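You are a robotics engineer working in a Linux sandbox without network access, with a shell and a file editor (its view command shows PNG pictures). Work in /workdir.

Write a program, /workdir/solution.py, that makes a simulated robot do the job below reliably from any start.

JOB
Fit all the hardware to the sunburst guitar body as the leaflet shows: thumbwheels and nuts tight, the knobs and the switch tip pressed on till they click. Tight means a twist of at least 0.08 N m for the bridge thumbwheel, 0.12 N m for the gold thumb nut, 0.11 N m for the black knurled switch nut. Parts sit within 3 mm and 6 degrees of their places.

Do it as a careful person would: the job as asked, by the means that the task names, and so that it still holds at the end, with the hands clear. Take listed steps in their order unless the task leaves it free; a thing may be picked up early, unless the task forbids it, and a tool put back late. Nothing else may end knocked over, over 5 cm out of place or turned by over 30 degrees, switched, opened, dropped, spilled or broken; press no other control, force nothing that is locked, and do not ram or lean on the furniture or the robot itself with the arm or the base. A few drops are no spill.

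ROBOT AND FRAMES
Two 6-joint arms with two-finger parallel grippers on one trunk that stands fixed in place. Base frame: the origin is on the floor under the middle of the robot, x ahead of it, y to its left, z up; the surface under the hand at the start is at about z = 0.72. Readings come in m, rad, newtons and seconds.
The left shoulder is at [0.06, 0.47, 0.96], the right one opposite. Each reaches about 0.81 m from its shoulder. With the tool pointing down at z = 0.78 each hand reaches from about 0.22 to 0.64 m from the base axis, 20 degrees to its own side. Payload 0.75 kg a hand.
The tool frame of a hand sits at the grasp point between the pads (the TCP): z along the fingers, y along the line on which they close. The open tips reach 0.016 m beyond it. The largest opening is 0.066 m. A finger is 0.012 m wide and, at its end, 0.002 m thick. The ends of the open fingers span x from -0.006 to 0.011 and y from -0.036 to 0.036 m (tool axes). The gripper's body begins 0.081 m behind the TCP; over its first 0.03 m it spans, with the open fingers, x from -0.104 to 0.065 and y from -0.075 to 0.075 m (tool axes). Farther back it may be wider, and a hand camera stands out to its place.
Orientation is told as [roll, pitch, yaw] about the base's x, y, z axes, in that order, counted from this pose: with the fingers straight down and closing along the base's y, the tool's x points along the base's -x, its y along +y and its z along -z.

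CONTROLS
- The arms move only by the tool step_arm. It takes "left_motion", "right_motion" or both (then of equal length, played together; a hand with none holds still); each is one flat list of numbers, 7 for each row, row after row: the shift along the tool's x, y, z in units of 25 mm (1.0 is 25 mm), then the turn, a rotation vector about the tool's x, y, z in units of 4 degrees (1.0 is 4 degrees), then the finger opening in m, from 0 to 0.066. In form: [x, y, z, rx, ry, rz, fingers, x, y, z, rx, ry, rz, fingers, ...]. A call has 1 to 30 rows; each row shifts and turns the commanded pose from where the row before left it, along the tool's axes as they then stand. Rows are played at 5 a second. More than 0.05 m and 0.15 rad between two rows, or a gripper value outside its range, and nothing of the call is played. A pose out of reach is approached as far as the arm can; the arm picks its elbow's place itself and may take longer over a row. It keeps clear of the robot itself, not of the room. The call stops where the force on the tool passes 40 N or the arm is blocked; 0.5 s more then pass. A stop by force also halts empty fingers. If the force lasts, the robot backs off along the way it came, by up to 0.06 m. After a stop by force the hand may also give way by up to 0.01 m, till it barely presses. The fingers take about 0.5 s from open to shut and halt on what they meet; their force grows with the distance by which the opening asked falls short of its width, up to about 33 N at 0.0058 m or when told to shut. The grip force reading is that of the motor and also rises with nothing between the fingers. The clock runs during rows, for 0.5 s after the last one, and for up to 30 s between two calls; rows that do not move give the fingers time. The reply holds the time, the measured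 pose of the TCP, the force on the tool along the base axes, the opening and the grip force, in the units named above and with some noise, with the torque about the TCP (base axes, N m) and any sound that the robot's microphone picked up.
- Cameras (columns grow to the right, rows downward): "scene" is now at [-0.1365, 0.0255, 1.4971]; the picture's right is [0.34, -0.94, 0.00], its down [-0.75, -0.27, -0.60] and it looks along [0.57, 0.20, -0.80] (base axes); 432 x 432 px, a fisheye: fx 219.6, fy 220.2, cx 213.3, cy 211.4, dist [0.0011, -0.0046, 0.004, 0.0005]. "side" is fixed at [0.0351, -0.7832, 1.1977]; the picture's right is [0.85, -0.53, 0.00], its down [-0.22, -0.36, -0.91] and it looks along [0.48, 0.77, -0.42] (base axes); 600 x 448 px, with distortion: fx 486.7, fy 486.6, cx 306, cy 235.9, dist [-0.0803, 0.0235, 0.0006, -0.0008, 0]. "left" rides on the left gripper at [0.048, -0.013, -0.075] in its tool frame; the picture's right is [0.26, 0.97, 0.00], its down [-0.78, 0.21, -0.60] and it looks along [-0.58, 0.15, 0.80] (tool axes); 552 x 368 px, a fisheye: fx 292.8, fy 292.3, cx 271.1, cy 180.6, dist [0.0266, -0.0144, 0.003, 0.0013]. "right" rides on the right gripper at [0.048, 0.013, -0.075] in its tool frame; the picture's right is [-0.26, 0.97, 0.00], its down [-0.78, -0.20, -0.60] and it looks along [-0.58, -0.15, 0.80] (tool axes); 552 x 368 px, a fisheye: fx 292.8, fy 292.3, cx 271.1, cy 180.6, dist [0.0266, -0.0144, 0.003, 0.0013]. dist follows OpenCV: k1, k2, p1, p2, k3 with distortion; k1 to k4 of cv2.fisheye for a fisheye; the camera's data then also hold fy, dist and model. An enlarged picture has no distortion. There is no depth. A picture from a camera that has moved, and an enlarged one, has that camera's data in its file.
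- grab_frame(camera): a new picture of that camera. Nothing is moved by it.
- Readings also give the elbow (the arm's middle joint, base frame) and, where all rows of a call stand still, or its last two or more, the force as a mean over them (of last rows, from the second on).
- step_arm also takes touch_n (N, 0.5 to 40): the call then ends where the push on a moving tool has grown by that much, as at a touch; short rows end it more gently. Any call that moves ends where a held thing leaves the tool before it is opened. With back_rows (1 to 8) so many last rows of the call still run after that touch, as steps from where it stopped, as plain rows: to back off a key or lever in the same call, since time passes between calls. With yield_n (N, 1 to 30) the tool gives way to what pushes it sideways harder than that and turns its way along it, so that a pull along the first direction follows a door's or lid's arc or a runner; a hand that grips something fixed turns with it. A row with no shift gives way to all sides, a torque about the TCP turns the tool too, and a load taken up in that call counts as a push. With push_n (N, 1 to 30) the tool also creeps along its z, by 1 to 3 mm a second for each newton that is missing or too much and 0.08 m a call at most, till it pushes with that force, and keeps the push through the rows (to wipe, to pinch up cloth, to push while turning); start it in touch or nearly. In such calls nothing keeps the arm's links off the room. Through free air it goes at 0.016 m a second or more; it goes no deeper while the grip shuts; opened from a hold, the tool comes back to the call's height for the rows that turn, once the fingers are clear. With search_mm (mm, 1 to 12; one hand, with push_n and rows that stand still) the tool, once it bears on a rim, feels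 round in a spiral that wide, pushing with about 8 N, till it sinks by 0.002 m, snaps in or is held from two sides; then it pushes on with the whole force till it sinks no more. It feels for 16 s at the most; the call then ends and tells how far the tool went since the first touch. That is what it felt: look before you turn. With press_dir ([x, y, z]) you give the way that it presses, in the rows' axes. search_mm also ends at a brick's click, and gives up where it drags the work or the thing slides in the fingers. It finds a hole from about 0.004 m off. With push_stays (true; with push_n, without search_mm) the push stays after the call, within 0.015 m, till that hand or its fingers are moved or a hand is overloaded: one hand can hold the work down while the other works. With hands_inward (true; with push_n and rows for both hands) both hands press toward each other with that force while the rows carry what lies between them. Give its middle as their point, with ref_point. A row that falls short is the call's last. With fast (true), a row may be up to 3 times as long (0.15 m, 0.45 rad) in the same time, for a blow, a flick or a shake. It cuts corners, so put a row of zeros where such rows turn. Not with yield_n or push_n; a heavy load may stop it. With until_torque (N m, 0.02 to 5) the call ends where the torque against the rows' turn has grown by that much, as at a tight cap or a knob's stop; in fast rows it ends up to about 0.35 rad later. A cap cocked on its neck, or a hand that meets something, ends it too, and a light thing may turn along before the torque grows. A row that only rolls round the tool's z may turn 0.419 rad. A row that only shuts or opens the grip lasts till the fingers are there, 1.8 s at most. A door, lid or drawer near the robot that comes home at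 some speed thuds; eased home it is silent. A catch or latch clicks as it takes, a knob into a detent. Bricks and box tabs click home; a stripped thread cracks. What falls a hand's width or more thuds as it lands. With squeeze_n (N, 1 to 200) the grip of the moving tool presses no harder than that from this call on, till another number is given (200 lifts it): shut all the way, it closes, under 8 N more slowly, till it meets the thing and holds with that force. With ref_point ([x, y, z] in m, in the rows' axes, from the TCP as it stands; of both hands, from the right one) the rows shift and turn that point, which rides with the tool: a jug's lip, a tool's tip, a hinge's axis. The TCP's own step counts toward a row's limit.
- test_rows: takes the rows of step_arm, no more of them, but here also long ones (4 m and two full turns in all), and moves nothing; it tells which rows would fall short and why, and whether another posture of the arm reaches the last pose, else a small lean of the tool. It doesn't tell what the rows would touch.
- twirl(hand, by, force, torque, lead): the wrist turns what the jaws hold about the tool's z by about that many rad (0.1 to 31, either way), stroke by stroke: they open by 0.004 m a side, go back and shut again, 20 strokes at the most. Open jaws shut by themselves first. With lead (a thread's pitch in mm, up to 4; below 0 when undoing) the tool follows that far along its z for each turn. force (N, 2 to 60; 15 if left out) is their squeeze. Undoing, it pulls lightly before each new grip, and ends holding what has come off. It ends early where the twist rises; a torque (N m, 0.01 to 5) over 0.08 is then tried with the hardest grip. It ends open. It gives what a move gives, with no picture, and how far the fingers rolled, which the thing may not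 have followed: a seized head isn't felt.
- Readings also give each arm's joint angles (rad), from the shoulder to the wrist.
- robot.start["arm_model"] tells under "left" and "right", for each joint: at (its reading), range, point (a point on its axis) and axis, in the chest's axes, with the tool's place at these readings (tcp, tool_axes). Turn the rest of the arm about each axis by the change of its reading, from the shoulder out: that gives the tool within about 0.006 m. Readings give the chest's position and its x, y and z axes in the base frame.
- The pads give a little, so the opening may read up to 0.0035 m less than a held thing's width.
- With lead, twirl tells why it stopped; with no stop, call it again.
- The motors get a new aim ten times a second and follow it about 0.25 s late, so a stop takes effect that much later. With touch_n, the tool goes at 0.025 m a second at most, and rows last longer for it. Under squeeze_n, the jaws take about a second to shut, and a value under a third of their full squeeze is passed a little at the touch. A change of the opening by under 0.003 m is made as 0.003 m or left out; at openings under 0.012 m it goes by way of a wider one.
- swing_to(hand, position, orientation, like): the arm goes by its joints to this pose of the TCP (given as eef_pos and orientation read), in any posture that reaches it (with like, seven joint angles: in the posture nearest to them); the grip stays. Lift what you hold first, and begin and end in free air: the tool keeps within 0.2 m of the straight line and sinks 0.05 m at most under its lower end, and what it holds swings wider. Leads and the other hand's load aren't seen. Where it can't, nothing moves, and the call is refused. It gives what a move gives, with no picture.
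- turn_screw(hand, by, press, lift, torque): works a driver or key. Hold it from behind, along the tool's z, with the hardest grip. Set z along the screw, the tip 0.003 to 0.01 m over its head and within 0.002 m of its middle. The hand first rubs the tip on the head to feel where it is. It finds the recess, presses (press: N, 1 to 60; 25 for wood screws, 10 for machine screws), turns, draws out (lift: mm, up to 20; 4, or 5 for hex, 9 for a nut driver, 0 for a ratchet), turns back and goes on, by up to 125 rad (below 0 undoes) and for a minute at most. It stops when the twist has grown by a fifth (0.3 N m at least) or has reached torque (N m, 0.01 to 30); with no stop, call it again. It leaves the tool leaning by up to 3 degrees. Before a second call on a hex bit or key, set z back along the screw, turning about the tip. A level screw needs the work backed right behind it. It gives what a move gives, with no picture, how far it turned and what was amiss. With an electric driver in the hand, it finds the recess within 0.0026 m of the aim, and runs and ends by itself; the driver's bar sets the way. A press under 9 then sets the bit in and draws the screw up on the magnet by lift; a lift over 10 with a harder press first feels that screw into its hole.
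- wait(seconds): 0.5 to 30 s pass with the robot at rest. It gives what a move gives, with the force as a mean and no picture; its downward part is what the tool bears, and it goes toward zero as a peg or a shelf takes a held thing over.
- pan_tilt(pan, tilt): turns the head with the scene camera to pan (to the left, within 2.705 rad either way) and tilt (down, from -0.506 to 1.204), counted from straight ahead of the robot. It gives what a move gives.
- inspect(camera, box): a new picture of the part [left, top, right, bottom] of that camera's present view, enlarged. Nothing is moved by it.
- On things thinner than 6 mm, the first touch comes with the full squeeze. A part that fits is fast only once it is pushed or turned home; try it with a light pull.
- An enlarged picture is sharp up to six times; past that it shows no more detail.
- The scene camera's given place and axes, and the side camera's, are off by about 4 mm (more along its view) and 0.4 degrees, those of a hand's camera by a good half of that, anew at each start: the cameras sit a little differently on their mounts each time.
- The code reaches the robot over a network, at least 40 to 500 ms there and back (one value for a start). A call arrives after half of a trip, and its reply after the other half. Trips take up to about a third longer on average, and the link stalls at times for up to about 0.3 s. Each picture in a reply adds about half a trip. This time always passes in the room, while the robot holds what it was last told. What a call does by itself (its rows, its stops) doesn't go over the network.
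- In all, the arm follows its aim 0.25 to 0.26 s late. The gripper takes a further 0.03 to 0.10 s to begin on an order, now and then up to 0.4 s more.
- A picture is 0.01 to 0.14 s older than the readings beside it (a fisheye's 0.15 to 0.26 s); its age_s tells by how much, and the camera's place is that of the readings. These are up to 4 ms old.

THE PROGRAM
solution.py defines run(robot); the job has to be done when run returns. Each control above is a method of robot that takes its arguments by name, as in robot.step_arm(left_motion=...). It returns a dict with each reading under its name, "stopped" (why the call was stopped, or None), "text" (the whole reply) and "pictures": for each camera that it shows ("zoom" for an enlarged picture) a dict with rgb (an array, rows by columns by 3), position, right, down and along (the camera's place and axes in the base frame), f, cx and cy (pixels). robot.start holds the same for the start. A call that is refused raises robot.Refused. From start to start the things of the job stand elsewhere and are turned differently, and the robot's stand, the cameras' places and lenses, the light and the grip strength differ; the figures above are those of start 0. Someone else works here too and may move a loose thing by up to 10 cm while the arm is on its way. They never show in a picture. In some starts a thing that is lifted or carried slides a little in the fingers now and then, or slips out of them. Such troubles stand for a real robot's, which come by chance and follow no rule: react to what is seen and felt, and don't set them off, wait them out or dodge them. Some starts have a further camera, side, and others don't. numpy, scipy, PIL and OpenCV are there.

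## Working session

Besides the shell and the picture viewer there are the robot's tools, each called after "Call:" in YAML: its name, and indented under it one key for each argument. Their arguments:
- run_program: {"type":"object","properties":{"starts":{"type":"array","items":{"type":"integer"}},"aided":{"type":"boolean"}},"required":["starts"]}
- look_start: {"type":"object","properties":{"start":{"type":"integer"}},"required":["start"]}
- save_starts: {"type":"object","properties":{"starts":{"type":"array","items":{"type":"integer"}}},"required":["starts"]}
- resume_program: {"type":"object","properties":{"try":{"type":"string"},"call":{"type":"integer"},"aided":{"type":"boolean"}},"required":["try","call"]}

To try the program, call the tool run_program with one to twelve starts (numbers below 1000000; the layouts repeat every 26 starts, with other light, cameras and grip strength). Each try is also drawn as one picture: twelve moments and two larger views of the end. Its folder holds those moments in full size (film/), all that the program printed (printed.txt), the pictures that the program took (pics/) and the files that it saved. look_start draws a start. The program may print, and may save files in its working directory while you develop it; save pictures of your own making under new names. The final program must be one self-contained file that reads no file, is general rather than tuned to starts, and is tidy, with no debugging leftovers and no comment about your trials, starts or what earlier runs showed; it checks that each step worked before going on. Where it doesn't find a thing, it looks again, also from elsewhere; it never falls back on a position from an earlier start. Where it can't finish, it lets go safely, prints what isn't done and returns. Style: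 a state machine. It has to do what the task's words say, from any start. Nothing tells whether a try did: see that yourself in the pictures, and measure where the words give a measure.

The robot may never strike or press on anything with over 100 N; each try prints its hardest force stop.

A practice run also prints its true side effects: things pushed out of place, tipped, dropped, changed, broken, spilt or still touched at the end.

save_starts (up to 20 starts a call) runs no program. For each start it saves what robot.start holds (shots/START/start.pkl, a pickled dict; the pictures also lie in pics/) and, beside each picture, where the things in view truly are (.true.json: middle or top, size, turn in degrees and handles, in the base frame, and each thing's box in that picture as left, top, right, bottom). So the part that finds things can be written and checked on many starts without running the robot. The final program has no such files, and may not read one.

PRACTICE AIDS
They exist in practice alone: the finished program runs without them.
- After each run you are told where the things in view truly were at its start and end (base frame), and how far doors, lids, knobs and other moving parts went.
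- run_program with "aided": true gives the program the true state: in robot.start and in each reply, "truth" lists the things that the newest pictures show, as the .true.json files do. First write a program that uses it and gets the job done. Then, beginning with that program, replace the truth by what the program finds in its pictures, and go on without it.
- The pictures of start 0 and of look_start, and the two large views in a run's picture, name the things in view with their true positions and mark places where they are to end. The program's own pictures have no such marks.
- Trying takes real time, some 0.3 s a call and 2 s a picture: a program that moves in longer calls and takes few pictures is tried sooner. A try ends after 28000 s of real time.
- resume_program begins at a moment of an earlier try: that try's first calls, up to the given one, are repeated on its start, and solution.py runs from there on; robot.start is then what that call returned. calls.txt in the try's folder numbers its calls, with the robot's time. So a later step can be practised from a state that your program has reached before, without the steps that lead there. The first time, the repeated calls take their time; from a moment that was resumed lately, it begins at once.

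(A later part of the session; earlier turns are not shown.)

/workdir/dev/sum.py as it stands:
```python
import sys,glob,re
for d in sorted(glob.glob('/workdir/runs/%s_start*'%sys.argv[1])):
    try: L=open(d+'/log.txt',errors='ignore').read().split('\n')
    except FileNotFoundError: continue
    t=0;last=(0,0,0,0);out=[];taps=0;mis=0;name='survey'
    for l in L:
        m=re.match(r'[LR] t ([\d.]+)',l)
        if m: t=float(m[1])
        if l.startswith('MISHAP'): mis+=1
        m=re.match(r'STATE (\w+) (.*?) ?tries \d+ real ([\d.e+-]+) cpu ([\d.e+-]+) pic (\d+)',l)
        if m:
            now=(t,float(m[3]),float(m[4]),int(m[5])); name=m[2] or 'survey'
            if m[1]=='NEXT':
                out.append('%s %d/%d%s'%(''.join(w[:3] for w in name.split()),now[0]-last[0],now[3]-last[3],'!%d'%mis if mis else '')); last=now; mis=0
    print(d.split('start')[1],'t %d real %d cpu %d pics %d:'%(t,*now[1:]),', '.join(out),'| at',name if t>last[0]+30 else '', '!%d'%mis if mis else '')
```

Call:
run_program:
  starts: [14,15,16,17,18,19,20,21,22,23,24,25]

```text
start 14: the program ran to its end; ended at 3162 s after 1523 calls; force stops 0; side effects: none; picture: runs/028_start14/film.png
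truly, at the start (base frame, m): cream twin-coil pickup middle [0.54, 0.335, 0.742], turned -90.0 degrees; pickup ring middle [0.527, 0.434, 0.733], turned 169.0 degrees; black twin-coil pickup middle [0.383, 0.335, 0.742], turned 3.0 degrees; pickup ring middle [0.384, 0.421, 0.733], turned -73.0 degrees; narrow copper coil middle [0.265, 0.363, 0.742], turned 59.0 degrees; white coil cover middle [0.454, 0.321, 0.736], turned 108.0 degrees; six-saddle bridge middle [0.52, -0.29, 0.736], turned -90.0 degrees; gold tailpiece middle [0.52, -0.365, 0.735], turned -90.0 degrees; cream switch washer middle [0.335, -0.255, 0.738], turned -90.0 degrees; barrel jack middle [0.363, -0.404, 0.743], turned 165.0 degrees; bridge thumbwheel middle [0.428, -0.339, 0.732], turned -115.0 degrees; gold thumb nut middle [0.485, -0.255, 0.735], turned 48.0 degrees; bridge thumbwheel middle [0.44, -0.378, 0.732], turned -4.0 degrees; gold thumb nut middle [0.472, -0.403, 0.735], turned -89.0 degrees; amber speed knob middle [0.371, -0.355, 0.736], turned -14.0 degrees; amber speed knob middle [0.255, -0.35, 0.736], turned 165.0 degrees
truly, at the end (base frame, m): cream twin-coil pickup middle [0.42, -0.023, 0.773], turned 88.0 degrees; pickup ring middle [0.419, -0.022, 0.778], turned -92.0 degrees; black twin-coil pickup middle [0.422, 0.07, 0.773], turned 89.0 degrees; pickup ring middle [0.423, 0.069, 0.778], turned -92.0 degrees; white coil cover middle [0.422, 0.023, 0.782], turned 88.0 degrees; six-saddle bridge middle [0.424, 0.125, 0.789], turned 89.0 degrees; gold tailpiece middle [0.425, 0.172, 0.783], turned 89.0 degrees; cream switch washer middle [0.505, -0.069, 0.775], turned -107.0 degrees; barrel jack middle [0.338, 0.212, 0.77], turned -144.0 degrees; bridge thumbwheel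 middle [0.387, 0.127, 0.779], turned 75.0 degrees; gold thumb nut middle [0.466, 0.172, 0.795], turned -144.0 degrees; bridge thumbwheel middle [0.461, 0.125, 0.779], turned -155.0 degrees; gold thumb nut middle [0.384, 0.174, 0.795], turned 69.0 degrees; amber speed knob middle [0.334, 0.075, 0.784], turned -17.0 degrees; amber speed knob middle [0.332, 0.145, 0.784], turned -114.0 degrees; black speed knob middle [0.294, 0.173, 0.784], turned 159.0 degrees
Fitted: thumbwheel
Fitted: thumbwheel
Fitted: tailpiece
Fitted: bridge
Fitted: thumb nut
Fitted: thumb nut
Fitted: black pickup
Fitted: copper coil
Fitted: cream pickup
Fitted: pickup ring
Fitted: pickup ring
Fitted: coil cover
Fitted: amber knob
Fitted: amber knob
Fitted: black knob
Fitted: black knob
Fitted: jack
Fitted: washer
Fitted: switch nut
Fitted: switch tip
All the hardware is fitted.

start 15: the program ran to its end; ended at 3338 s after 2063 calls; force stops 2, the hardest at 40 N; side effects: none; picture: runs/028_start15/film.png
truly, at the start (base frame, m): cream twin-coil pickup middle [0.69, 0.335, 0.742], turned -90.0 degrees; pickup ring middle [0.691, 0.431, 0.733], turned -123.0 degrees; black twin-coil pickup middle [0.595, 0.306, 0.742], turned 89.0 degrees; pickup ring middle [0.575, 0.418, 0.733], turned -90.0 degrees; narrow copper coil middle [0.42, 0.311, 0.742], turned 127.0 degrees; white coil cover middle [0.43, 0.386, 0.736], turned 117.0 degrees; six-saddle bridge middle [0.629, -0.285, 0.736], turned 105.0 degrees; gold tailpiece middle [0.707, -0.305, 0.735], turned -167.0 degrees; cream switch washer middle [0.485, -0.255, 0.738], turned -90.0 degrees; barrel jack middle [0.403, -0.408, 0.743], turned 60.0 degrees; bridge thumbwheel middle [0.503, -0.357, 0.732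], turned 86.0 degrees; gold thumb nut middle [0.535, -0.351, 0.735], turned -90.0 degrees; bridge thumbwheel middle [0.451, -0.246, 0.732], turned -173.0 degrees; gold thumb nut middle [0.573, -0.382, 0.735], turned 142.0 degrees; amber speed knob middle [0.391, -0.356, 0.732], turned 37.0 degrees; amber speed knob middle [0.435, -0.351, 0.736], turned -90.0 degrees
truly, at the end (base frame, m): cream twin-coil pickup middle [0.545, -0.021, 0.773], turned 89.0 degrees; pickup ring middle [0.545, -0.021, 0.778], turned 89.0 degrees; black twin-coil pickup middle [0.546, 0.072, 0.773], turned 89.0 degrees; pickup ring middle [0.547, 0.071, 0.778], turned -91.0 degrees; narrow copper coil middle [0.546, 0.025, 0.773], turned -90.0 degrees; white coil cover middle [0.547, 0.025, 0.782], turned -90.0 degrees; six-saddle bridge middle [0.547, 0.127, 0.789], turned -90.0 degrees; gold tailpiece middle [0.707, -0.304, 0.735], turned -167.0 degrees; cream switch washer middle [0.631, -0.067, 0.775], turned 11.0 degrees; barrel jack middle [0.46, 0.211, 0.77], turned 39.0 degrees; bridge thumbwheel middle [0.51, 0.128, 0.779], turned -174.0 degrees; gold thumb nut middle [0.588, 0.174, 0.795], turned 32.0 degrees; bridge thumbwheel middle [0.584, 0.127, 0.779], turned -101.0 degrees; gold thumb nut middle [0.506, 0.175, 0.795], turned -43.0 degrees; amber speed knob middle [0.455, 0.145, 0.784], turned -90.0 degrees; amber speed knob middle [0.459, 0.075, 0.784], turned -164.0 degrees
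Fitted: thumbwheel
thumbwheel: the fingers closed on 0 mm, not on 18 mm
Fitted: thumbwheel
Not done: tailpiece, bridge, thumb nut, thumb nut, black pickup, copper coil, cream pickup, pickup ring, pickup ring, coil cover, amber knob, amber knob, black knob, black knob, jack, washer, switch nut, switch tip
Fitted: bridge
Fitted: thumb nut
Fitted: thumb nut
Fitted: black pickup
Fitted: copper coil
Fitted: cream pickup
Fitted: pickup ring
Fitted: pickup ring
Fitted: coil cover
Fitted: amber knob
Fitted: amber knob
Fitted: black knob
Fitted: black knob
Fitted: jack
Fitted: washer
switch nut: stopped in row 6 (right hand): the held thing left the tool; the commanded pose is now the measured one
switch nut: stopped in row 5 (right hand): the force on the tool passed its limit at 40 N (the readings are from after the stop); the commanded pose is now the measured one
switch nut: stopped in row 4 (right hand): the force on the tool passed its limit at 40 N (the readings are from after the stop); the commanded pose is now the measured one
Fitted: switch nut
Fitted: switch tip
All the hardware is fitted.

start 16: the program ran to its end; ended at 3376 s after 1560 calls; force stops 0; side effects: none; picture: runs/028_start16/film.png
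truly, at the start (base frame, m): cream twin-coil pickup middle [0.543, 0.283, 0.742], turned 93.0 degrees; pickup ring middle [0.59, 0.368, 0.733], turned -90.0 degrees; black twin-coil pickup middle [0.456, 0.258, 0.742], turned 103.0 degrees; pickup ring middle [0.475, 0.368, 0.733], turned -90.0 degrees; narrow copper coil middle [0.334, 0.26, 0.742], turned 16.0 degrees; white coil cover middle [0.36, 0.368, 0.736], turned -90.0 degrees; six-saddle bridge middle [0.467, -0.418, 0.736], turned 4.0 degrees; gold tailpiece middle [0.609, -0.427, 0.735], turned -115.0 degrees; cream switch washer middle [0.385, -0.305, 0.738], turned -90.0 degrees; barrel jack middle [0.386, -0.474, 0.743], turned 55.0 degrees; bridge thumbwheel middle [0.473, -0.302, 0.732], turned 163.0 degrees; gold thumb nut middle [0.513, -0.383, 0.735], turned -167.0 degrees; bridge thumbwheel middle [0.578, -0.363, 0.732], turned 4.0 degrees; gold thumb nut middle [0.527, -0.462, 0.735], turned 156.0 degrees; amber speed knob middle [0.28, -0.292, 0.727], turned 153.0 degrees; amber speed knob middle [0.308, -0.41, 0.736], turned -90.0 degrees
truly, at the end (base frame, m): cream twin-coil pickup middle [0.473, -0.069, 0.773], turned 90.0 degrees; pickup ring middle [0.473, -0.07, 0.778], turned 90.0 degrees; black twin-coil pickup middle [0.472, 0.022, 0.773], turned 90.0 degrees; pickup ring middle [0.473, 0.021, 0.778], turned 91.0 degrees; narrow copper coil middle [0.472, -0.024, 0.773], turned 90.0 degrees; white coil cover middle [0.473, -0.025, 0.782], turned 90.0 degrees; six-saddle bridge middle [0.471, 0.078, 0.789], turned -90.0 degrees; gold tailpiece middle [0.472, 0.125, 0.783], turned -90.0 degrees; cream switch washer middle [0.558, -0.115, 0.775], turned -29.0 degrees; barrel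 jack middle [0.384, 0.161, 0.77], turned 104.0 degrees; bridge thumbwheel middle [0.508, 0.078, 0.779], turned -127.0 degrees; gold thumb nut middle [0.512, 0.125, 0.795], turned 24.0 degrees; bridge thumbwheel middle [0.434, 0.078, 0.779], turned 160.0 degrees; gold thumb nut middle [0.43, 0.125, 0.795], turned -21.0 degrees; amber speed knob middle [0.379, 0.095, 0.784], turned -115.0 degrees; amber speed knob middle [0.384, 0.025, 0.784], turned -139.0 degrees
Fitted: thumbwheel
Fitted: thumbwheel
tailpiece: stopped in row 4 (right hand): the held thing left the tool; the commanded pose is now the measured one
Fitted: tailpiece
Fitted: bridge
Fitted: thumb nut
Fitted: thumb nut
Fitted: black pickup
Fitted: copper coil
Fitted: cream pickup
Fitted: pickup ring
Fitted: pickup ring
Fitted: coil cover
Fitted: amber knob
Fitted: amber knob
Fitted: black knob
Fitted: black knob
Fitted: jack
Fitted: washer
Fitted: switch nut
Fitted: switch tip
All the hardware is fitted.

start 17: the program ran to its end; ended at 4176 s after 2252 calls; force stops 0; side effects: none; picture: runs/028_start17/film.png
truly, at the start (base frame, m): cream twin-coil pickup middle [0.69, 0.335, 0.742], turned -90.0 degrees; pickup ring middle [0.69, 0.418, 0.733], turned -90.0 degrees; black twin-coil pickup middle [0.593, 0.332, 0.742], turned 67.0 degrees; pickup ring middle [0.503, 0.419, 0.733], turned -80.0 degrees; narrow copper coil middle [0.527, 0.311, 0.742], turned -7.0 degrees; white coil cover middle [0.398, 0.415, 0.736], turned 47.0 degrees; six-saddle bridge middle [0.67, -0.29, 0.736], turned -90.0 degrees; gold tailpiece middle [0.67, -0.365, 0.735], turned -90.0 degrees; cream switch washer middle [0.485, -0.255, 0.738], turned -90.0 degrees; barrel jack middle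 [0.61, -0.415, 0.743], turned 69.0 degrees; bridge thumbwheel middle [0.535, -0.255, 0.732], turned -90.0 degrees; gold thumb nut middle [0.579, -0.258, 0.735], turned 94.0 degrees; bridge thumbwheel middle [0.432, -0.362, 0.732], turned -97.0 degrees; gold thumb nut middle [0.491, -0.392, 0.735], turned -49.0 degrees; amber speed knob middle [0.435, -0.255, 0.736], turned -90.0 degrees; amber speed knob middle [0.577, -0.315, 0.736], turned -3.0 degrees
truly, at the end (base frame, m): cream twin-coil pickup middle [0.554, -0.019, 0.773], turned 88.0 degrees; pickup ring middle [0.558, 0.072, 0.778], turned -92.0 degrees; black twin-coil pickup middle [0.559, 0.072, 0.773], turned 88.0 degrees; pickup ring middle [0.554, -0.019, 0.778], turned -92.0 degrees; narrow copper coil middle [0.557, 0.026, 0.773], turned 88.0 degrees; white coil cover middle [0.557, 0.026, 0.782], turned -92.0 degrees; six-saddle bridge middle [0.561, 0.128, 0.789], turned 88.0 degrees; gold tailpiece middle [0.563, 0.174, 0.783], turned 87.0 degrees; cream switch washer middle [0.633, -0.027, 0.775], turned -86.0 degrees; barrel jack middle [0.477, 0.215, 0.77], turned 115.0 degrees; bridge thumbwheel middle [0.598, 0.126, 0.779], turned -31.0 degrees; gold thumb nut middle [0.604, 0.173, 0.795], turned 169.0 degrees; bridge thumbwheel middle [0.524, 0.13, 0.779], turned -71.0 degrees; gold thumb nut middle [0.522, 0.177, 0.795], turned 31.0 degrees; amber speed knob middle [0.47, 0.149, 0.784], turned -113.0 degrees; amber speed knob middle [0.471, 0.079, 0.784], turned 21.0 degrees
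Fitted: thumbwheel
Fitted: thumbwheel
Fitted: tailpiece
bridge: stopped in row 5 (left hand): the held thing left the tool; the commanded pose is now the measured one
Fitted: bridge
Fitted: thumb nut
Fitted: thumb nut
Fitted: black pickup
Fitted: copper coil
Fitted: cream pickup
Fitted: pickup ring
Fitted: pickup ring
Fitted: coil cover
Fitted: amber knob
Fitted: amber knob
Fitted: black knob
Fitted: black knob
Fitted: jack
washer: stopped in row 3 (right hand): the held thing left the tool; the commanded pose is now the measured one
washer: the fingers closed on 10 mm, not on 34 mm
Not done: washer, switch nut, switch tip
switch nut: the fingers closed on 1 mm, not on 16 mm
Fitted: switch nut
Fitted: switch tip
All the hardware is fitted.

start 18: the program ran to its end; ended at 3244 s after 1985 calls; force stops 2, the hardest at 40 N; side effects: none; picture: runs/028_start18/film.png
truly, at the start (base frame, m): cream twin-coil pickup middle [0.64, 0.285, 0.742], turned -90.0 degrees; pickup ring middle [0.64, 0.368, 0.733], turned -90.0 degrees; black twin-coil pickup middle [0.498, 0.293, 0.742], turned 171.0 degrees; pickup ring middle [0.525, 0.368, 0.733], turned -90.0 degrees; narrow copper coil middle [0.395, 0.249, 0.742], turned 174.0 degrees; white coil cover middle [0.393, 0.347, 0.736], turned 87.0 degrees; six-saddle bridge middle [0.62, -0.34, 0.736], turned -90.0 degrees; gold tailpiece middle [0.54, -0.386, 0.735], turned -4.0 degrees; cream switch washer middle [0.435, -0.305, 0.738], turned -90.0 degrees; barrel jack middle [0.421, -0.46, 0.743], turned -88.0 degrees; bridge thumbwheel middle [0.399, -0.351, 0.732], turned 165.0 degrees; gold thumb nut middle [0.334, -0.404, 0.726], turned -2.0 degrees; bridge thumbwheel middle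 [0.439, -0.344, 0.732], turned 144.0 degrees; gold thumb nut middle [0.523, -0.477, 0.735], turned -21.0 degrees; amber speed knob middle [0.614, -0.389, 0.736], turned -49.0 degrees; amber speed knob middle [0.489, -0.398, 0.736], turned -46.0 degrees
truly, at the end (base frame, m): cream twin-coil pickup middle [0.507, -0.066, 0.773], turned 92.0 degrees; pickup ring middle [0.504, 0.025, 0.778], turned -88.0 degrees; black twin-coil pickup middle [0.504, 0.026, 0.773], turned -88.0 degrees; pickup ring middle [0.507, -0.067, 0.778], turned -88.0 degrees; narrow copper coil middle [0.506, -0.02, 0.773], turned -88.0 degrees; white coil cover middle [0.506, -0.02, 0.782], turned 92.0 degrees; six-saddle bridge middle [0.502, 0.082, 0.789], turned -88.0 degrees; gold tailpiece middle [0.501, 0.128, 0.783], turned -88.0 degrees; cream switch washer middle [0.595, -0.109, 0.775], turned -110.0 degrees; barrel jack middle [0.411, 0.162, 0.77], turned 1.0 degrees; bridge thumbwheel middle [0.465, 0.08, 0.779], turned -90.0 degrees; gold thumb nut middle [0.541, 0.13, 0.795], turned -34.0 degrees; bridge thumbwheel middle [0.539, 0.083, 0.779], turned -162.0 degrees; gold thumb nut middle [0.459, 0.127, 0.795], turned 97.0 degrees; amber speed knob middle [0.409, 0.095, 0.784], turned 1.0 degrees; amber speed knob middle [0.416, 0.026, 0.784], turned 2.0 degrees
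Fitted: thumbwheel
Fitted: thumbwheel
Fitted: tailpiece
Fitted: bridge
thumb nut: the hand is held up
Fitted: thumb nut
thumb nut: stopped in row 7 (left hand): the force on the tool passed its limit at 40 N (the readings are from after the stop); the commanded pose is now the measured one
thumb nut: stopped in row 5 (left hand): the force on the tool passed its limit at 40 N (the readings are from after the stop); the commanded pose is now the measured one
thumb nut: stopped in row 6 (left hand): the held thing left the tool; the commanded pose is now the measured one
Fitted: thumb nut
Fitted: black pickup
Fitted: copper coil
Fitted: cream pickup
Fitted: pickup ring
Fitted: pickup ring
Fitted: coil cover
Fitted: amber knob
Fitted: amber knob
Fitted: black knob
Fitted: black knob
Fitted: jack
Fitted: washer
switch nut: the part has left the fingers
switch nut: the part has left the fingers
Fitted: switch nut
switch tip: the part does not find its seat
Fitted: switch tip
All the hardware is fitted.

start 19: the simulator could not run this start; take another

start 20: the program ran to its end; ended at 3655 s after 1876 calls; force stops 0; side effects: none; picture: runs/028_start20/film.png
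truly, at the start (base frame, m): cream twin-coil pickup middle [0.657, 0.342, 0.742], turned 33.0 degrees; pickup ring middle [0.64, 0.418, 0.733], turned -90.0 degrees; black twin-coil pickup middle [0.548, 0.322, 0.742], turned 161.0 degrees; pickup ring middle [0.525, 0.418, 0.733], turned -90.0 degrees; narrow copper coil middle [0.395, 0.304, 0.742], turned 110.0 degrees; white coil cover middle [0.435, 0.398, 0.736], turned 5.0 degrees; six-saddle bridge middle [0.62, -0.29, 0.736], turned -90.0 degrees; gold tailpiece middle [0.62, -0.365, 0.735], turned -90.0 degrees; cream switch washer middle [0.435, -0.255, 0.738], turned -90.0 degrees; barrel jack middle [0.41, -0.391, 0.743], turned -30.0 degrees; bridge thumbwheel middle [0.537, -0.267, 0.732], turned -144.0 degrees; gold thumb nut middle [0.337, -0.298, 0.726], turned -65.0 degrees; bridge thumbwheel middle [0.365, -0.261, 0.732], turned 96.0 degrees; gold thumb nut middle [0.472, -0.391, 0.735], turned 144.0 degrees; amber speed knob middle [0.33, -0.347, 0.732], turned -82.0 degrees; amber speed knob middle [0.425, -0.371, 0.736], turned 4.0 degrees
truly, at the end (base frame, m): cream twin-coil pickup middle [0.509, -0.029, 0.773], turned -94.0 degrees; pickup ring middle [0.509, -0.029, 0.778], turned 86.0 degrees; black twin-coil pickup middle [0.515, 0.063, 0.773], turned 86.0 degrees; pickup ring middle [0.515, 0.063, 0.778], turned 86.0 degrees; narrow copper coil middle [0.512, 0.016, 0.773], turned -94.0 degrees; white coil cover middle [0.513, 0.016, 0.782], turned 86.0 degrees; six-saddle bridge middle [0.519, 0.118, 0.789], turned 86.0 degrees; gold tailpiece middle [0.523, 0.165, 0.783], turned 86.0 degrees; cream switch washer middle [0.59, -0.081, 0.775], turned 31.0 degrees; barrel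 jack middle [0.438, 0.209, 0.77], turned 49.0 degrees; bridge thumbwheel middle [0.482, 0.121, 0.779], turned 30.0 degrees; gold thumb nut middle [0.563, 0.162, 0.795], turned 37.0 degrees; bridge thumbwheel middle [0.556, 0.116, 0.779], turned -145.0 degrees; gold thumb nut middle [0.481, 0.168, 0.795], turned -87.0 degrees; amber speed knob middle [0.428, 0.142, 0.784], turned -170.0 degrees; amber speed knob middle [0.427, 0.072, 0.784], turned -5.0 degrees
thumbwheel: stopped in row 12 (left hand): the held thing left the tool; the commanded pose is now the measured one
Fitted: thumbwheel
Fitted: thumbwheel
Fitted: tailpiece
Fitted: bridge
Fitted: thumb nut
Fitted: thumb nut
Fitted: black pickup
Fitted: copper coil
Fitted: cream pickup
Fitted: pickup ring
Fitted: pickup ring
Fitted: coil cover
Fitted: amber knob
Fitted: amber knob
Fitted: black knob
Fitted: black knob
Fitted: jack
Fitted: washer
switch nut: stopped in row 17 (right hand): the held thing left the tool; the commanded pose is now the measured one
Fitted: switch nut
Fitted: switch tip
All the hardware is fitted.

start 21: the program ran to its end; ended at 3990 s after 1823 calls; force stops 1, the hardest at 40 N; side effects: none; picture: runs/028_start21/film.png
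truly, at the start (base frame, m): cream twin-coil pickup middle [0.572, 0.337, 0.742], turned 26.0 degrees; pickup ring middle [0.59, 0.418, 0.733], turned -90.0 degrees; black twin-coil pickup middle [0.475, 0.335, 0.742], turned -90.0 degrees; pickup ring middle [0.475, 0.418, 0.733], turned -90.0 degrees; narrow copper coil middle [0.376, 0.301, 0.742], turned -2.0 degrees; white coil cover middle [0.317, 0.376, 0.736], turned 51.0 degrees; six-saddle bridge middle [0.574, -0.309, 0.736], turned 94.0 degrees; gold tailpiece middle [0.57, -0.365, 0.735], turned -90.0 degrees; cream switch washer middle [0.385, -0.255, 0.738], turned -90.0 degrees; barrel jack middle [0.385, -0.399, 0.743], turned -90.0 degrees; bridge thumbwheel middle [0.483, -0.261, 0.732], turned 92.0 degrees; gold thumb nut middle [0.29, -0.249, 0.726], turned -119.0 degrees; bridge thumbwheel middle [0.292, -0.306, 0.729], turned -97.0 degrees; gold thumb nut middle [0.571, -0.418, 0.735], turned 9.0 degrees; amber speed knob middle [0.588, -0.252, 0.736], turned -141.0 degrees; amber speed knob middle [0.291, -0.352, 0.732], turned 43.0 degrees
truly, at the end (base frame, m): cream twin-coil pickup middle [0.468, -0.019, 0.773], turned -90.0 degrees; pickup ring middle [0.469, 0.073, 0.778], turned -90.0 degrees; black twin-coil pickup middle [0.468, 0.073, 0.773], turned -90.0 degrees; pickup ring middle [0.468, -0.019, 0.778], turned 90.0 degrees; narrow copper coil middle [0.468, 0.027, 0.773], turned 90.0 degrees; white coil cover middle [0.468, 0.027, 0.782], turned -90.0 degrees; six-saddle bridge middle [0.468, 0.129, 0.788], turned -89.0 degrees; gold tailpiece middle [0.468, 0.176, 0.783], turned 90.0 degrees; cream switch washer middle [0.554, -0.064, 0.775], turned 22.0 degrees;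 barrel jack middle [0.379, 0.212, 0.77], turned -15.0 degrees; bridge thumbwheel middle [0.43, 0.129, 0.779], turned -97.0 degrees; gold thumb nut middle [0.508, 0.176, 0.795], turned -67.0 degrees; bridge thumbwheel middle [0.445, -0.333, 0.738], turned -30.0 degrees; gold thumb nut middle [0.426, 0.176, 0.795], turned -158.0 degrees; amber speed knob middle [0.38, 0.075, 0.784], turned -106.0 degrees; amber speed knob middle [0.375, 0.145, 0.784], turned -7.0 degrees
Fitted: thumbwheel
thumbwheel: the fingers do not get round the part
thumbwheel: stopped in row 1 (right hand): the force on the tool passed its limit at 40 N (the readings are from after the stop); the commanded pose is now the measured one
Not done: thumbwheel, tailpiece, bridge, thumb nut, thumb nut, black pickup, copper coil, cream pickup, pickup ring, pickup ring, coil cover, amber knob, amber knob, black knob, black knob, jack, washer, switch nut, switch tip
Fitted: tailpiece
Fitted: bridge
Fitted: thumb nut
Fitted: thumb nut
Fitted: black pickup
Fitted: copper coil
Fitted: cream pickup
Fitted: pickup ring
Fitted: pickup ring
Fitted: coil cover
Fitted: amber knob
Fitted: amber knob
Fitted: black knob
Fitted: black knob
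Fitted: jack
Fitted: washer
Fitted: switch nut
Fitted: switch tip
All the hardware is fitted.

start 22: the simulator could not run this start; take another

start 23: the program ran to its end; ended at 3397 s after 1909 calls; force stops 0; side effects: none; picture: runs/028_start23/film.png
truly, at the start (base frame, m): cream twin-coil pickup middle [0.565, 0.409, 0.742], turned -170.0 degrees; pickup ring middle [0.59, 0.518, 0.733], turned -90.0 degrees; black twin-coil pickup middle [0.406, 0.418, 0.742], turned 150.0 degrees; pickup ring middle [0.475, 0.518, 0.733], turned -90.0 degrees; narrow copper coil middle [0.317, 0.415, 0.742], turned -135.0 degrees; white coil cover middle [0.396, 0.526, 0.736], turned 179.0 degrees; six-saddle bridge middle [0.57, -0.19, 0.736], turned -90.0 degrees; gold tailpiece middle [0.57, -0.265, 0.735], turned -90.0 degrees; cream switch washer middle [0.385, -0.155, 0.738], turned -90.0 degrees; barrel jack middle [0.479, -0.299, 0.743], turned 65.0 degrees; bridge thumbwheel middle [0.391, -0.197, 0.732], turned 73.0 degrees; gold thumb nut middle [0.486, -0.155, 0.735], turned 77.0 degrees; bridge thumbwheel middle [0.423, -0.261, 0.732], turned -63.0 degrees; gold thumb nut middle [0.557, -0.32, 0.735], turned -80.0 degrees; amber speed knob middle [0.335, -0.155, 0.736], turned -90.0 degrees; amber speed knob middle [0.308, -0.199, 0.736], turned 3.0 degrees
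truly, at the end (base frame, m): cream twin-coil pickup middle [0.448, 0.097, 0.773], turned -94.0 degrees; pickup ring middle [0.447, 0.098, 0.778], turned -94.0 degrees; black twin-coil pickup middle [0.454, 0.189, 0.773], turned 86.0 degrees; pickup ring middle [0.454, 0.189, 0.778], turned -93.0 degrees; narrow copper coil middle [0.45, 0.143, 0.773], turned -94.0 degrees; white coil cover middle [0.45, 0.142, 0.782], turned 87.0 degrees; six-saddle bridge middle [0.457, 0.245, 0.789], turned 86.0 degrees; gold tailpiece middle [0.46, 0.292, 0.783], turned 86.0 degrees; cream switch washer middle [0.53, 0.047, 0.775], turned -52.0 degrees; barrel jack middle [0.375, 0.334, 0.77], turned 100.0 degrees; bridge thumbwheel middle [0.42, 0.247, 0.779], turned -113.0 degrees; gold thumb nut middle [0.419, 0.294, 0.795], turned -123.0 degrees; bridge thumbwheel middle [0.494, 0.243, 0.779], turned 153.0 degrees; gold thumb nut middle [0.5, 0.289, 0.795], turned 140.0 degrees; amber speed knob middle [0.366, 0.268, 0.784], turned -55.0 degrees; amber speed knob middle [0.366, 0.198, 0.784], turned -3.0 degrees
Fitted: thumbwheel
Fitted: thumbwheel
Fitted: tailpiece
Fitted: bridge
Fitted: thumb nut
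Fitted: thumb nut
Fitted: black pickup
Fitted: copper coil
Fitted: cream pickup
Fitted: pickup ring
Fitted: pickup ring
Fitted: coil cover
Fitted: amber knob
Fitted: amber knob
Fitted: black knob
Not done: black knob, jack, washer, switch nut, switch tip
Fitted: jack
Fitted: washer
switch nut: the fingers closed on 1 mm, not on 16 mm
switch nut: the fingers closed on 0 mm, not on 16 mm
switch nut: stopped in row 15 (left hand): the held thing left the tool; the commanded pose is now the measured one
Fitted: switch nut
switch tip: the hand is held up
Fitted: switch tip
All the hardware is fitted.

start 24: the program ran to its end; ended at 2766 s after 1661 calls; force stops 0; side effects: none; picture: runs/028_start24/film.png
truly, at the start (base frame, m): cream twin-coil pickup middle [0.515, 0.326, 0.742], turned 30.0 degrees; pickup ring middle [0.54, 0.418, 0.733], turned -90.0 degrees; black twin-coil pickup middle [0.425, 0.335, 0.742], turned -90.0 degrees; pickup ring middle [0.425, 0.418, 0.733], turned -90.0 degrees; narrow copper coil middle [0.259, 0.332, 0.742], turned 112.0 degrees; white coil cover middle [0.33, 0.434, 0.736], turned -108.0 degrees; six-saddle bridge middle [0.518, -0.275, 0.736], turned -111.0 degrees; gold tailpiece middle [0.568, -0.378, 0.735], turned -81.0 degrees; cream switch washer middle [0.335, -0.255, 0.738], turned -90.0 degrees; barrel jack middle [0.447, -0.425, 0.743], turned -81.0 degrees; bridge thumbwheel middle [0.231, -0.282, 0.723], turned 41.0 degrees; gold thumb nut middle [0.409, -0.246, 0.735], turned 30.0 degrees; bridge thumbwheel middle [0.292, -0.287, 0.732], turned -107.0 degrees; gold thumb nut middle [0.437, -0.38, 0.735], turned 34.0 degrees; amber speed knob middle [0.231, -0.348, 0.727], turned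 -93.0 degrees; amber speed knob middle [0.285, -0.351, 0.736], turned -90.0 degrees
truly, at the end (base frame, m): cream twin-coil pickup middle [0.414, -0.022, 0.773], turned -90.0 degrees; pickup ring middle [0.413, -0.022, 0.778], turned 90.0 degrees; black twin-coil pickup middle [0.415, 0.07, 0.773], turned -91.0 degrees; pickup ring middle [0.415, 0.069, 0.778], turned -91.0 degrees; narrow copper coil middle [0.415, 0.024, 0.773], turned -90.0 degrees; white coil cover middle [0.415, 0.023, 0.782], turned 90.0 degrees; six-saddle bridge middle [0.416, 0.126, 0.789], turned 89.0 degrees; gold tailpiece middle [0.416, 0.172, 0.783], turned -91.0 degrees; cream switch washer middle [0.5, -0.067, 0.775], turned -102.0 degrees; barrel jack middle [0.328, 0.21, 0.77], turned -15.0 degrees; bridge thumbwheel middle [0.452, 0.126, 0.779], turned 121.0 degrees; gold thumb nut middle [0.375, 0.173, 0.795], turned -169.0 degrees; bridge thumbwheel middle [0.378, 0.126, 0.779], turned 105.0 degrees; gold thumb nut middle [0.457, 0.173, 0.795], turned -134.0 degrees; amber speed knob middle [0.323, 0.144, 0.784], turned -151.0 degrees; amber speed knob middle [0.327, 0.074, 0.784], turned 179.0 degrees
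Fitted: thumbwheel
Fitted: thumbwheel
tailpiece: stopped in row 6 (left hand): the held thing left the tool; the commanded pose is now the measured one
Fitted: tailpiece
Fitted: bridge
Fitted: thumb nut
Fitted: thumb nut
Fitted: black pickup
Fitted: copper coil
Fitted: cream pickup
Fitted: pickup ring
Fitted: pickup ring
Fitted: coil cover
Fitted: amber knob
Fitted: amber knob
Fitted: black knob
Fitted: black knob
Fitted: jack
Fitted: washer
Fitted: switch nut
switch tip: the fingers closed on 0 mm, not on 10 mm
Fitted: switch tip
All the hardware is fitted.

start 25: the program ran to its end; ended at 4040 s after 1950 calls; force stops 1, the hardest at 40 N; side effects: none; picture: runs/028_start25/film.png
truly, at the start (base frame, m): cream twin-coil pickup middle [0.49, 0.435, 0.742], turned -90.0 degrees; pickup ring middle [0.49, 0.518, 0.733], turned -90.0 degrees; black twin-coil pickup middle [0.407, 0.461, 0.742], turned -90.0 degrees; pickup ring middle [0.375, 0.518, 0.733], turned -90.0 degrees; narrow copper coil middle [0.331, 0.442, 0.742], turned -146.0 degrees; white coil cover middle [0.243, 0.487, 0.736], turned 53.0 degrees; six-saddle bridge middle [0.473, -0.173, 0.736], turned -87.0 degrees; gold tailpiece middle [0.51, -0.262, 0.735], turned 132.0 degrees; cream switch washer middle [0.285, -0.155, 0.738], turned -90.0 degrees; barrel jack middle [0.42, -0.288, 0.743], turned 11.0 degrees; bridge thumbwheel middle [0.301, -0.188, 0.732], turned 158.0 degrees; gold thumb nut middle [0.38, -0.26, 0.735], turned -67.0 degrees; bridge thumbwheel middle [0.397, -0.18, 0.732], turned -135.0 degrees; gold thumb nut middle [0.218, -0.342, 0.727], turned 176.0 degrees; amber speed knob middle [0.235, -0.155, 0.736], turned -90.0 degrees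; amber speed knob middle [0.187, -0.204, 0.727], turned 122.0 degrees
truly, at the end (base frame, m): cream twin-coil pickup middle [0.373, 0.082, 0.773], turned 90.0 degrees; pickup ring middle [0.373, 0.173, 0.778], turned -89.0 degrees; black twin-coil pickup middle [0.372, 0.174, 0.773], turned -89.0 degrees; pickup ring middle [0.374, 0.082, 0.778], turned -89.0 degrees; narrow copper coil middle [0.372, 0.128, 0.773], turned -89.0 degrees; white coil cover middle [0.373, 0.127, 0.782], turned 91.0 degrees; six-saddle bridge middle [0.372, 0.23, 0.789], turned 91.0 degrees; gold tailpiece middle [0.372, 0.277, 0.783], turned -90.0 degrees; cream switch washer middle [0.46, 0.038, 0.775], turned -8.0 degrees; barrel jack middle [0.282, 0.313, 0.77], turned 47.0 degrees; bridge thumbwheel middle [0.335, 0.229, 0.779], turned -70.0 degrees; gold thumb nut middle [0.33, 0.276, 0.795], turned 94.0 degrees; bridge thumbwheel middle [0.409, 0.23, 0.779], turned 90.0 degrees; gold thumb nut middle [0.218, -0.342, 0.727], turned 176.0 degrees; amber speed knob middle [0.284, 0.176, 0.784], turned -43.0 degrees; amber speed knob middle [0.187, -0.204, 0.727], turned 122.0 degrees
Fitted: thumbwheel
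Fitted: thumbwheel
Fitted: tailpiece
Fitted: bridge
Fitted: thumb nut
Not done: thumb nut, black pickup, copper coil, cream pickup, pickup ring, pickup ring, coil cover, amber knob, amber knob, black knob, black knob, jack, washer, switch nut, switch tip
Fitted: black pickup
Fitted: copper coil
cream pickup: the part is not seen in the fingers
Fitted: cream pickup
Fitted: pickup ring
Fitted: pickup ring
Fitted: coil cover
Fitted: amber knob
Not done: amber knob, black knob, black knob, jack, washer, switch nut, switch tip
Fitted: black knob
Fitted: black knob
Fitted: jack
Fitted: washer
switch nut: stopped in row 3 (left hand): the force on the tool passed its limit at 40 N (the readings are from after the stop); the commanded pose is now the measured one
Fitted: switch nut
Fitted: switch tip
All the hardware is fitted.
```

```bash
cd /workdir; df -h . | tail -1; cat dev/lg.sh; python3 dev/sum.py 028 | cut -c1-250
```

```text
/dev/vda        252G   18G   64G  22% /
#!/bin/bash
# lg.sh run [pattern]
grep -a "${2:-^STATE\|^STATUS\|^PLAN\|^WAY\|^STROKE\|^CHECK\|^MISHAP\|^HELD\|^LYING\|^STOCK\|^BODY\|heard}" /workdir/runs/$1/log.txt | sed 's/  */ /g' | cut -c1-${W:-170}
14 t 3162 real 9309 cpu 290 pics 571: sur 121/30, thu 260/41, thu 245/41, tai 96/24, bri 100/26, thunut 354/40, thunut 324/40, blapic 47/19, copcoi 58/21, crepic 97/26, picrin 55/19, picrin 165/24, coicov 65/19, ambkno 80/17, ambkno 117/26, blakno 81
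15 t 3337 real 10027 cpu 355 pics 720: sur 100/30, thu 264/48, thu 230/48!1, tai 233/80, bri 69/24, thunut 292/43, thunut 406/62, blapic 54/23, copcoi 50/21, crepic 78/27, picrin 41/17, picrin 83/25, coicov 131/19, ambkno 121/28, ambkno 112/26, blakn
16 t 3375 real 9289 cpu 295 pics 582: sur 130/30, thu 260/38, thu 297/47, tai 138/33!1, bri 105/24, thunut 349/41, thunut 359/42, blapic 57/21, copcoi 92/24, crepic 108/24, picrin 65/19, picrin 132/26, coicov 126/21, ambkno 80/17, ambkno 130/26, blak
17 t 4176 real 11256 cpu 471 pics 750: sur 111/30, thu 266/40, thu 264/46, tai 103/28, bri 148/34!1, thunut 346/46, thunut 364/46, blapic 38/17, copcoi 50/20, crepic 85/24, picrin 51/17, picrin 87/26, coicov 78/23, ambkno 195/29, ambkno 116/26, blakn
18 t 3244 real 10136 cpu 326 pics 748: sur 102/30, thu 223/45, thu 231/44, tai 85/26, bri 79/24, thunut 314/50!1, thunut 319/55!3, blapic 45/18, copcoi 96/41, crepic 95/30, picrin 45/17, picrin 77/24, coicov 83/27, ambkno 45/15, ambkno 89/26, blakno 
19 t 1987 real 5385 cpu 155 pics 364: sur 126/30, thu 257/40, thu 246/40, tai 122/30, bri 108/24, thunut 346/42, thunut 343/42, blapic 46/17, copcoi 51/19, crepic 52/17, picrin 45/17, picrin 50/17, coicov 46/17 | at amber knob 
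20 t 3655 real 10122 cpu 350 pics 678: sur 114/30, thu 285/50!1, thu 307/42, tai 91/25, bri 89/24, thunut 322/42, thunut 399/56, blapic 51/21, copcoi 55/21, crepic 139/42, picrin 52/17, picrin 195/32, coicov 73/19, ambkno 139/28, ambkno 172/33, blakn
21 t 3990 real 10571 cpu 554 pics 704: sur 129/30, thu 276/38, thu 682/131!2, tai 109/26, bri 172/42, thunut 362/42, thunut 357/42, blapic 116/17, copcoi 79/22, crepic 112/24, picrin 84/23, picrin 114/24, coicov 73/19, ambkno 103/21, ambkno 125/26, b
22 t 2094 real 5325 cpu 284 pics 431: sur 108/30, thu 236/38, thu 271/44, tai 96/25, bri 451/90, thunut 312/42, thunut 341/52, blapic 41/19 | at copper coil 
23 t 3397 real 9858 cpu 432 pics 706: sur 99/30, thu 233/42, thu 222/46, tai 80/26, bri 100/28, thunut 302/42, thunut 289/42, blapic 33/17, copcoi 35/19, crepic 46/22, picrin 35/17, picrin 41/19, coicov 40/19, ambkno 82/24, ambkno 87/26, blakno 149/2
24 t 2766 real 8729 cpu 286 pics 642: sur 99/30, thu 215/40, thu 209/41, tai 126/33!1, bri 101/34, thunut 302/42, thunut 289/42, blapic 29/17, copcoi 94/54, crepic 39/19, picrin 36/17, picrin 70/24, coicov 43/19, ambkno 59/19, ambkno 188/34, blakno 7
25 t 4040 real 10438 cpu 856 pics 799: sur 108/30, thu 234/40, thu 214/40, tai 95/27, bri 89/26, thunut 340/44, thunut 837/160, blapic 42/17, copcoi 39/19, crepic 148/44!1, picrin 109/19, picrin 43/17, coicov 47/19, ambkno 113/26, ambkno 624/90, blak
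```

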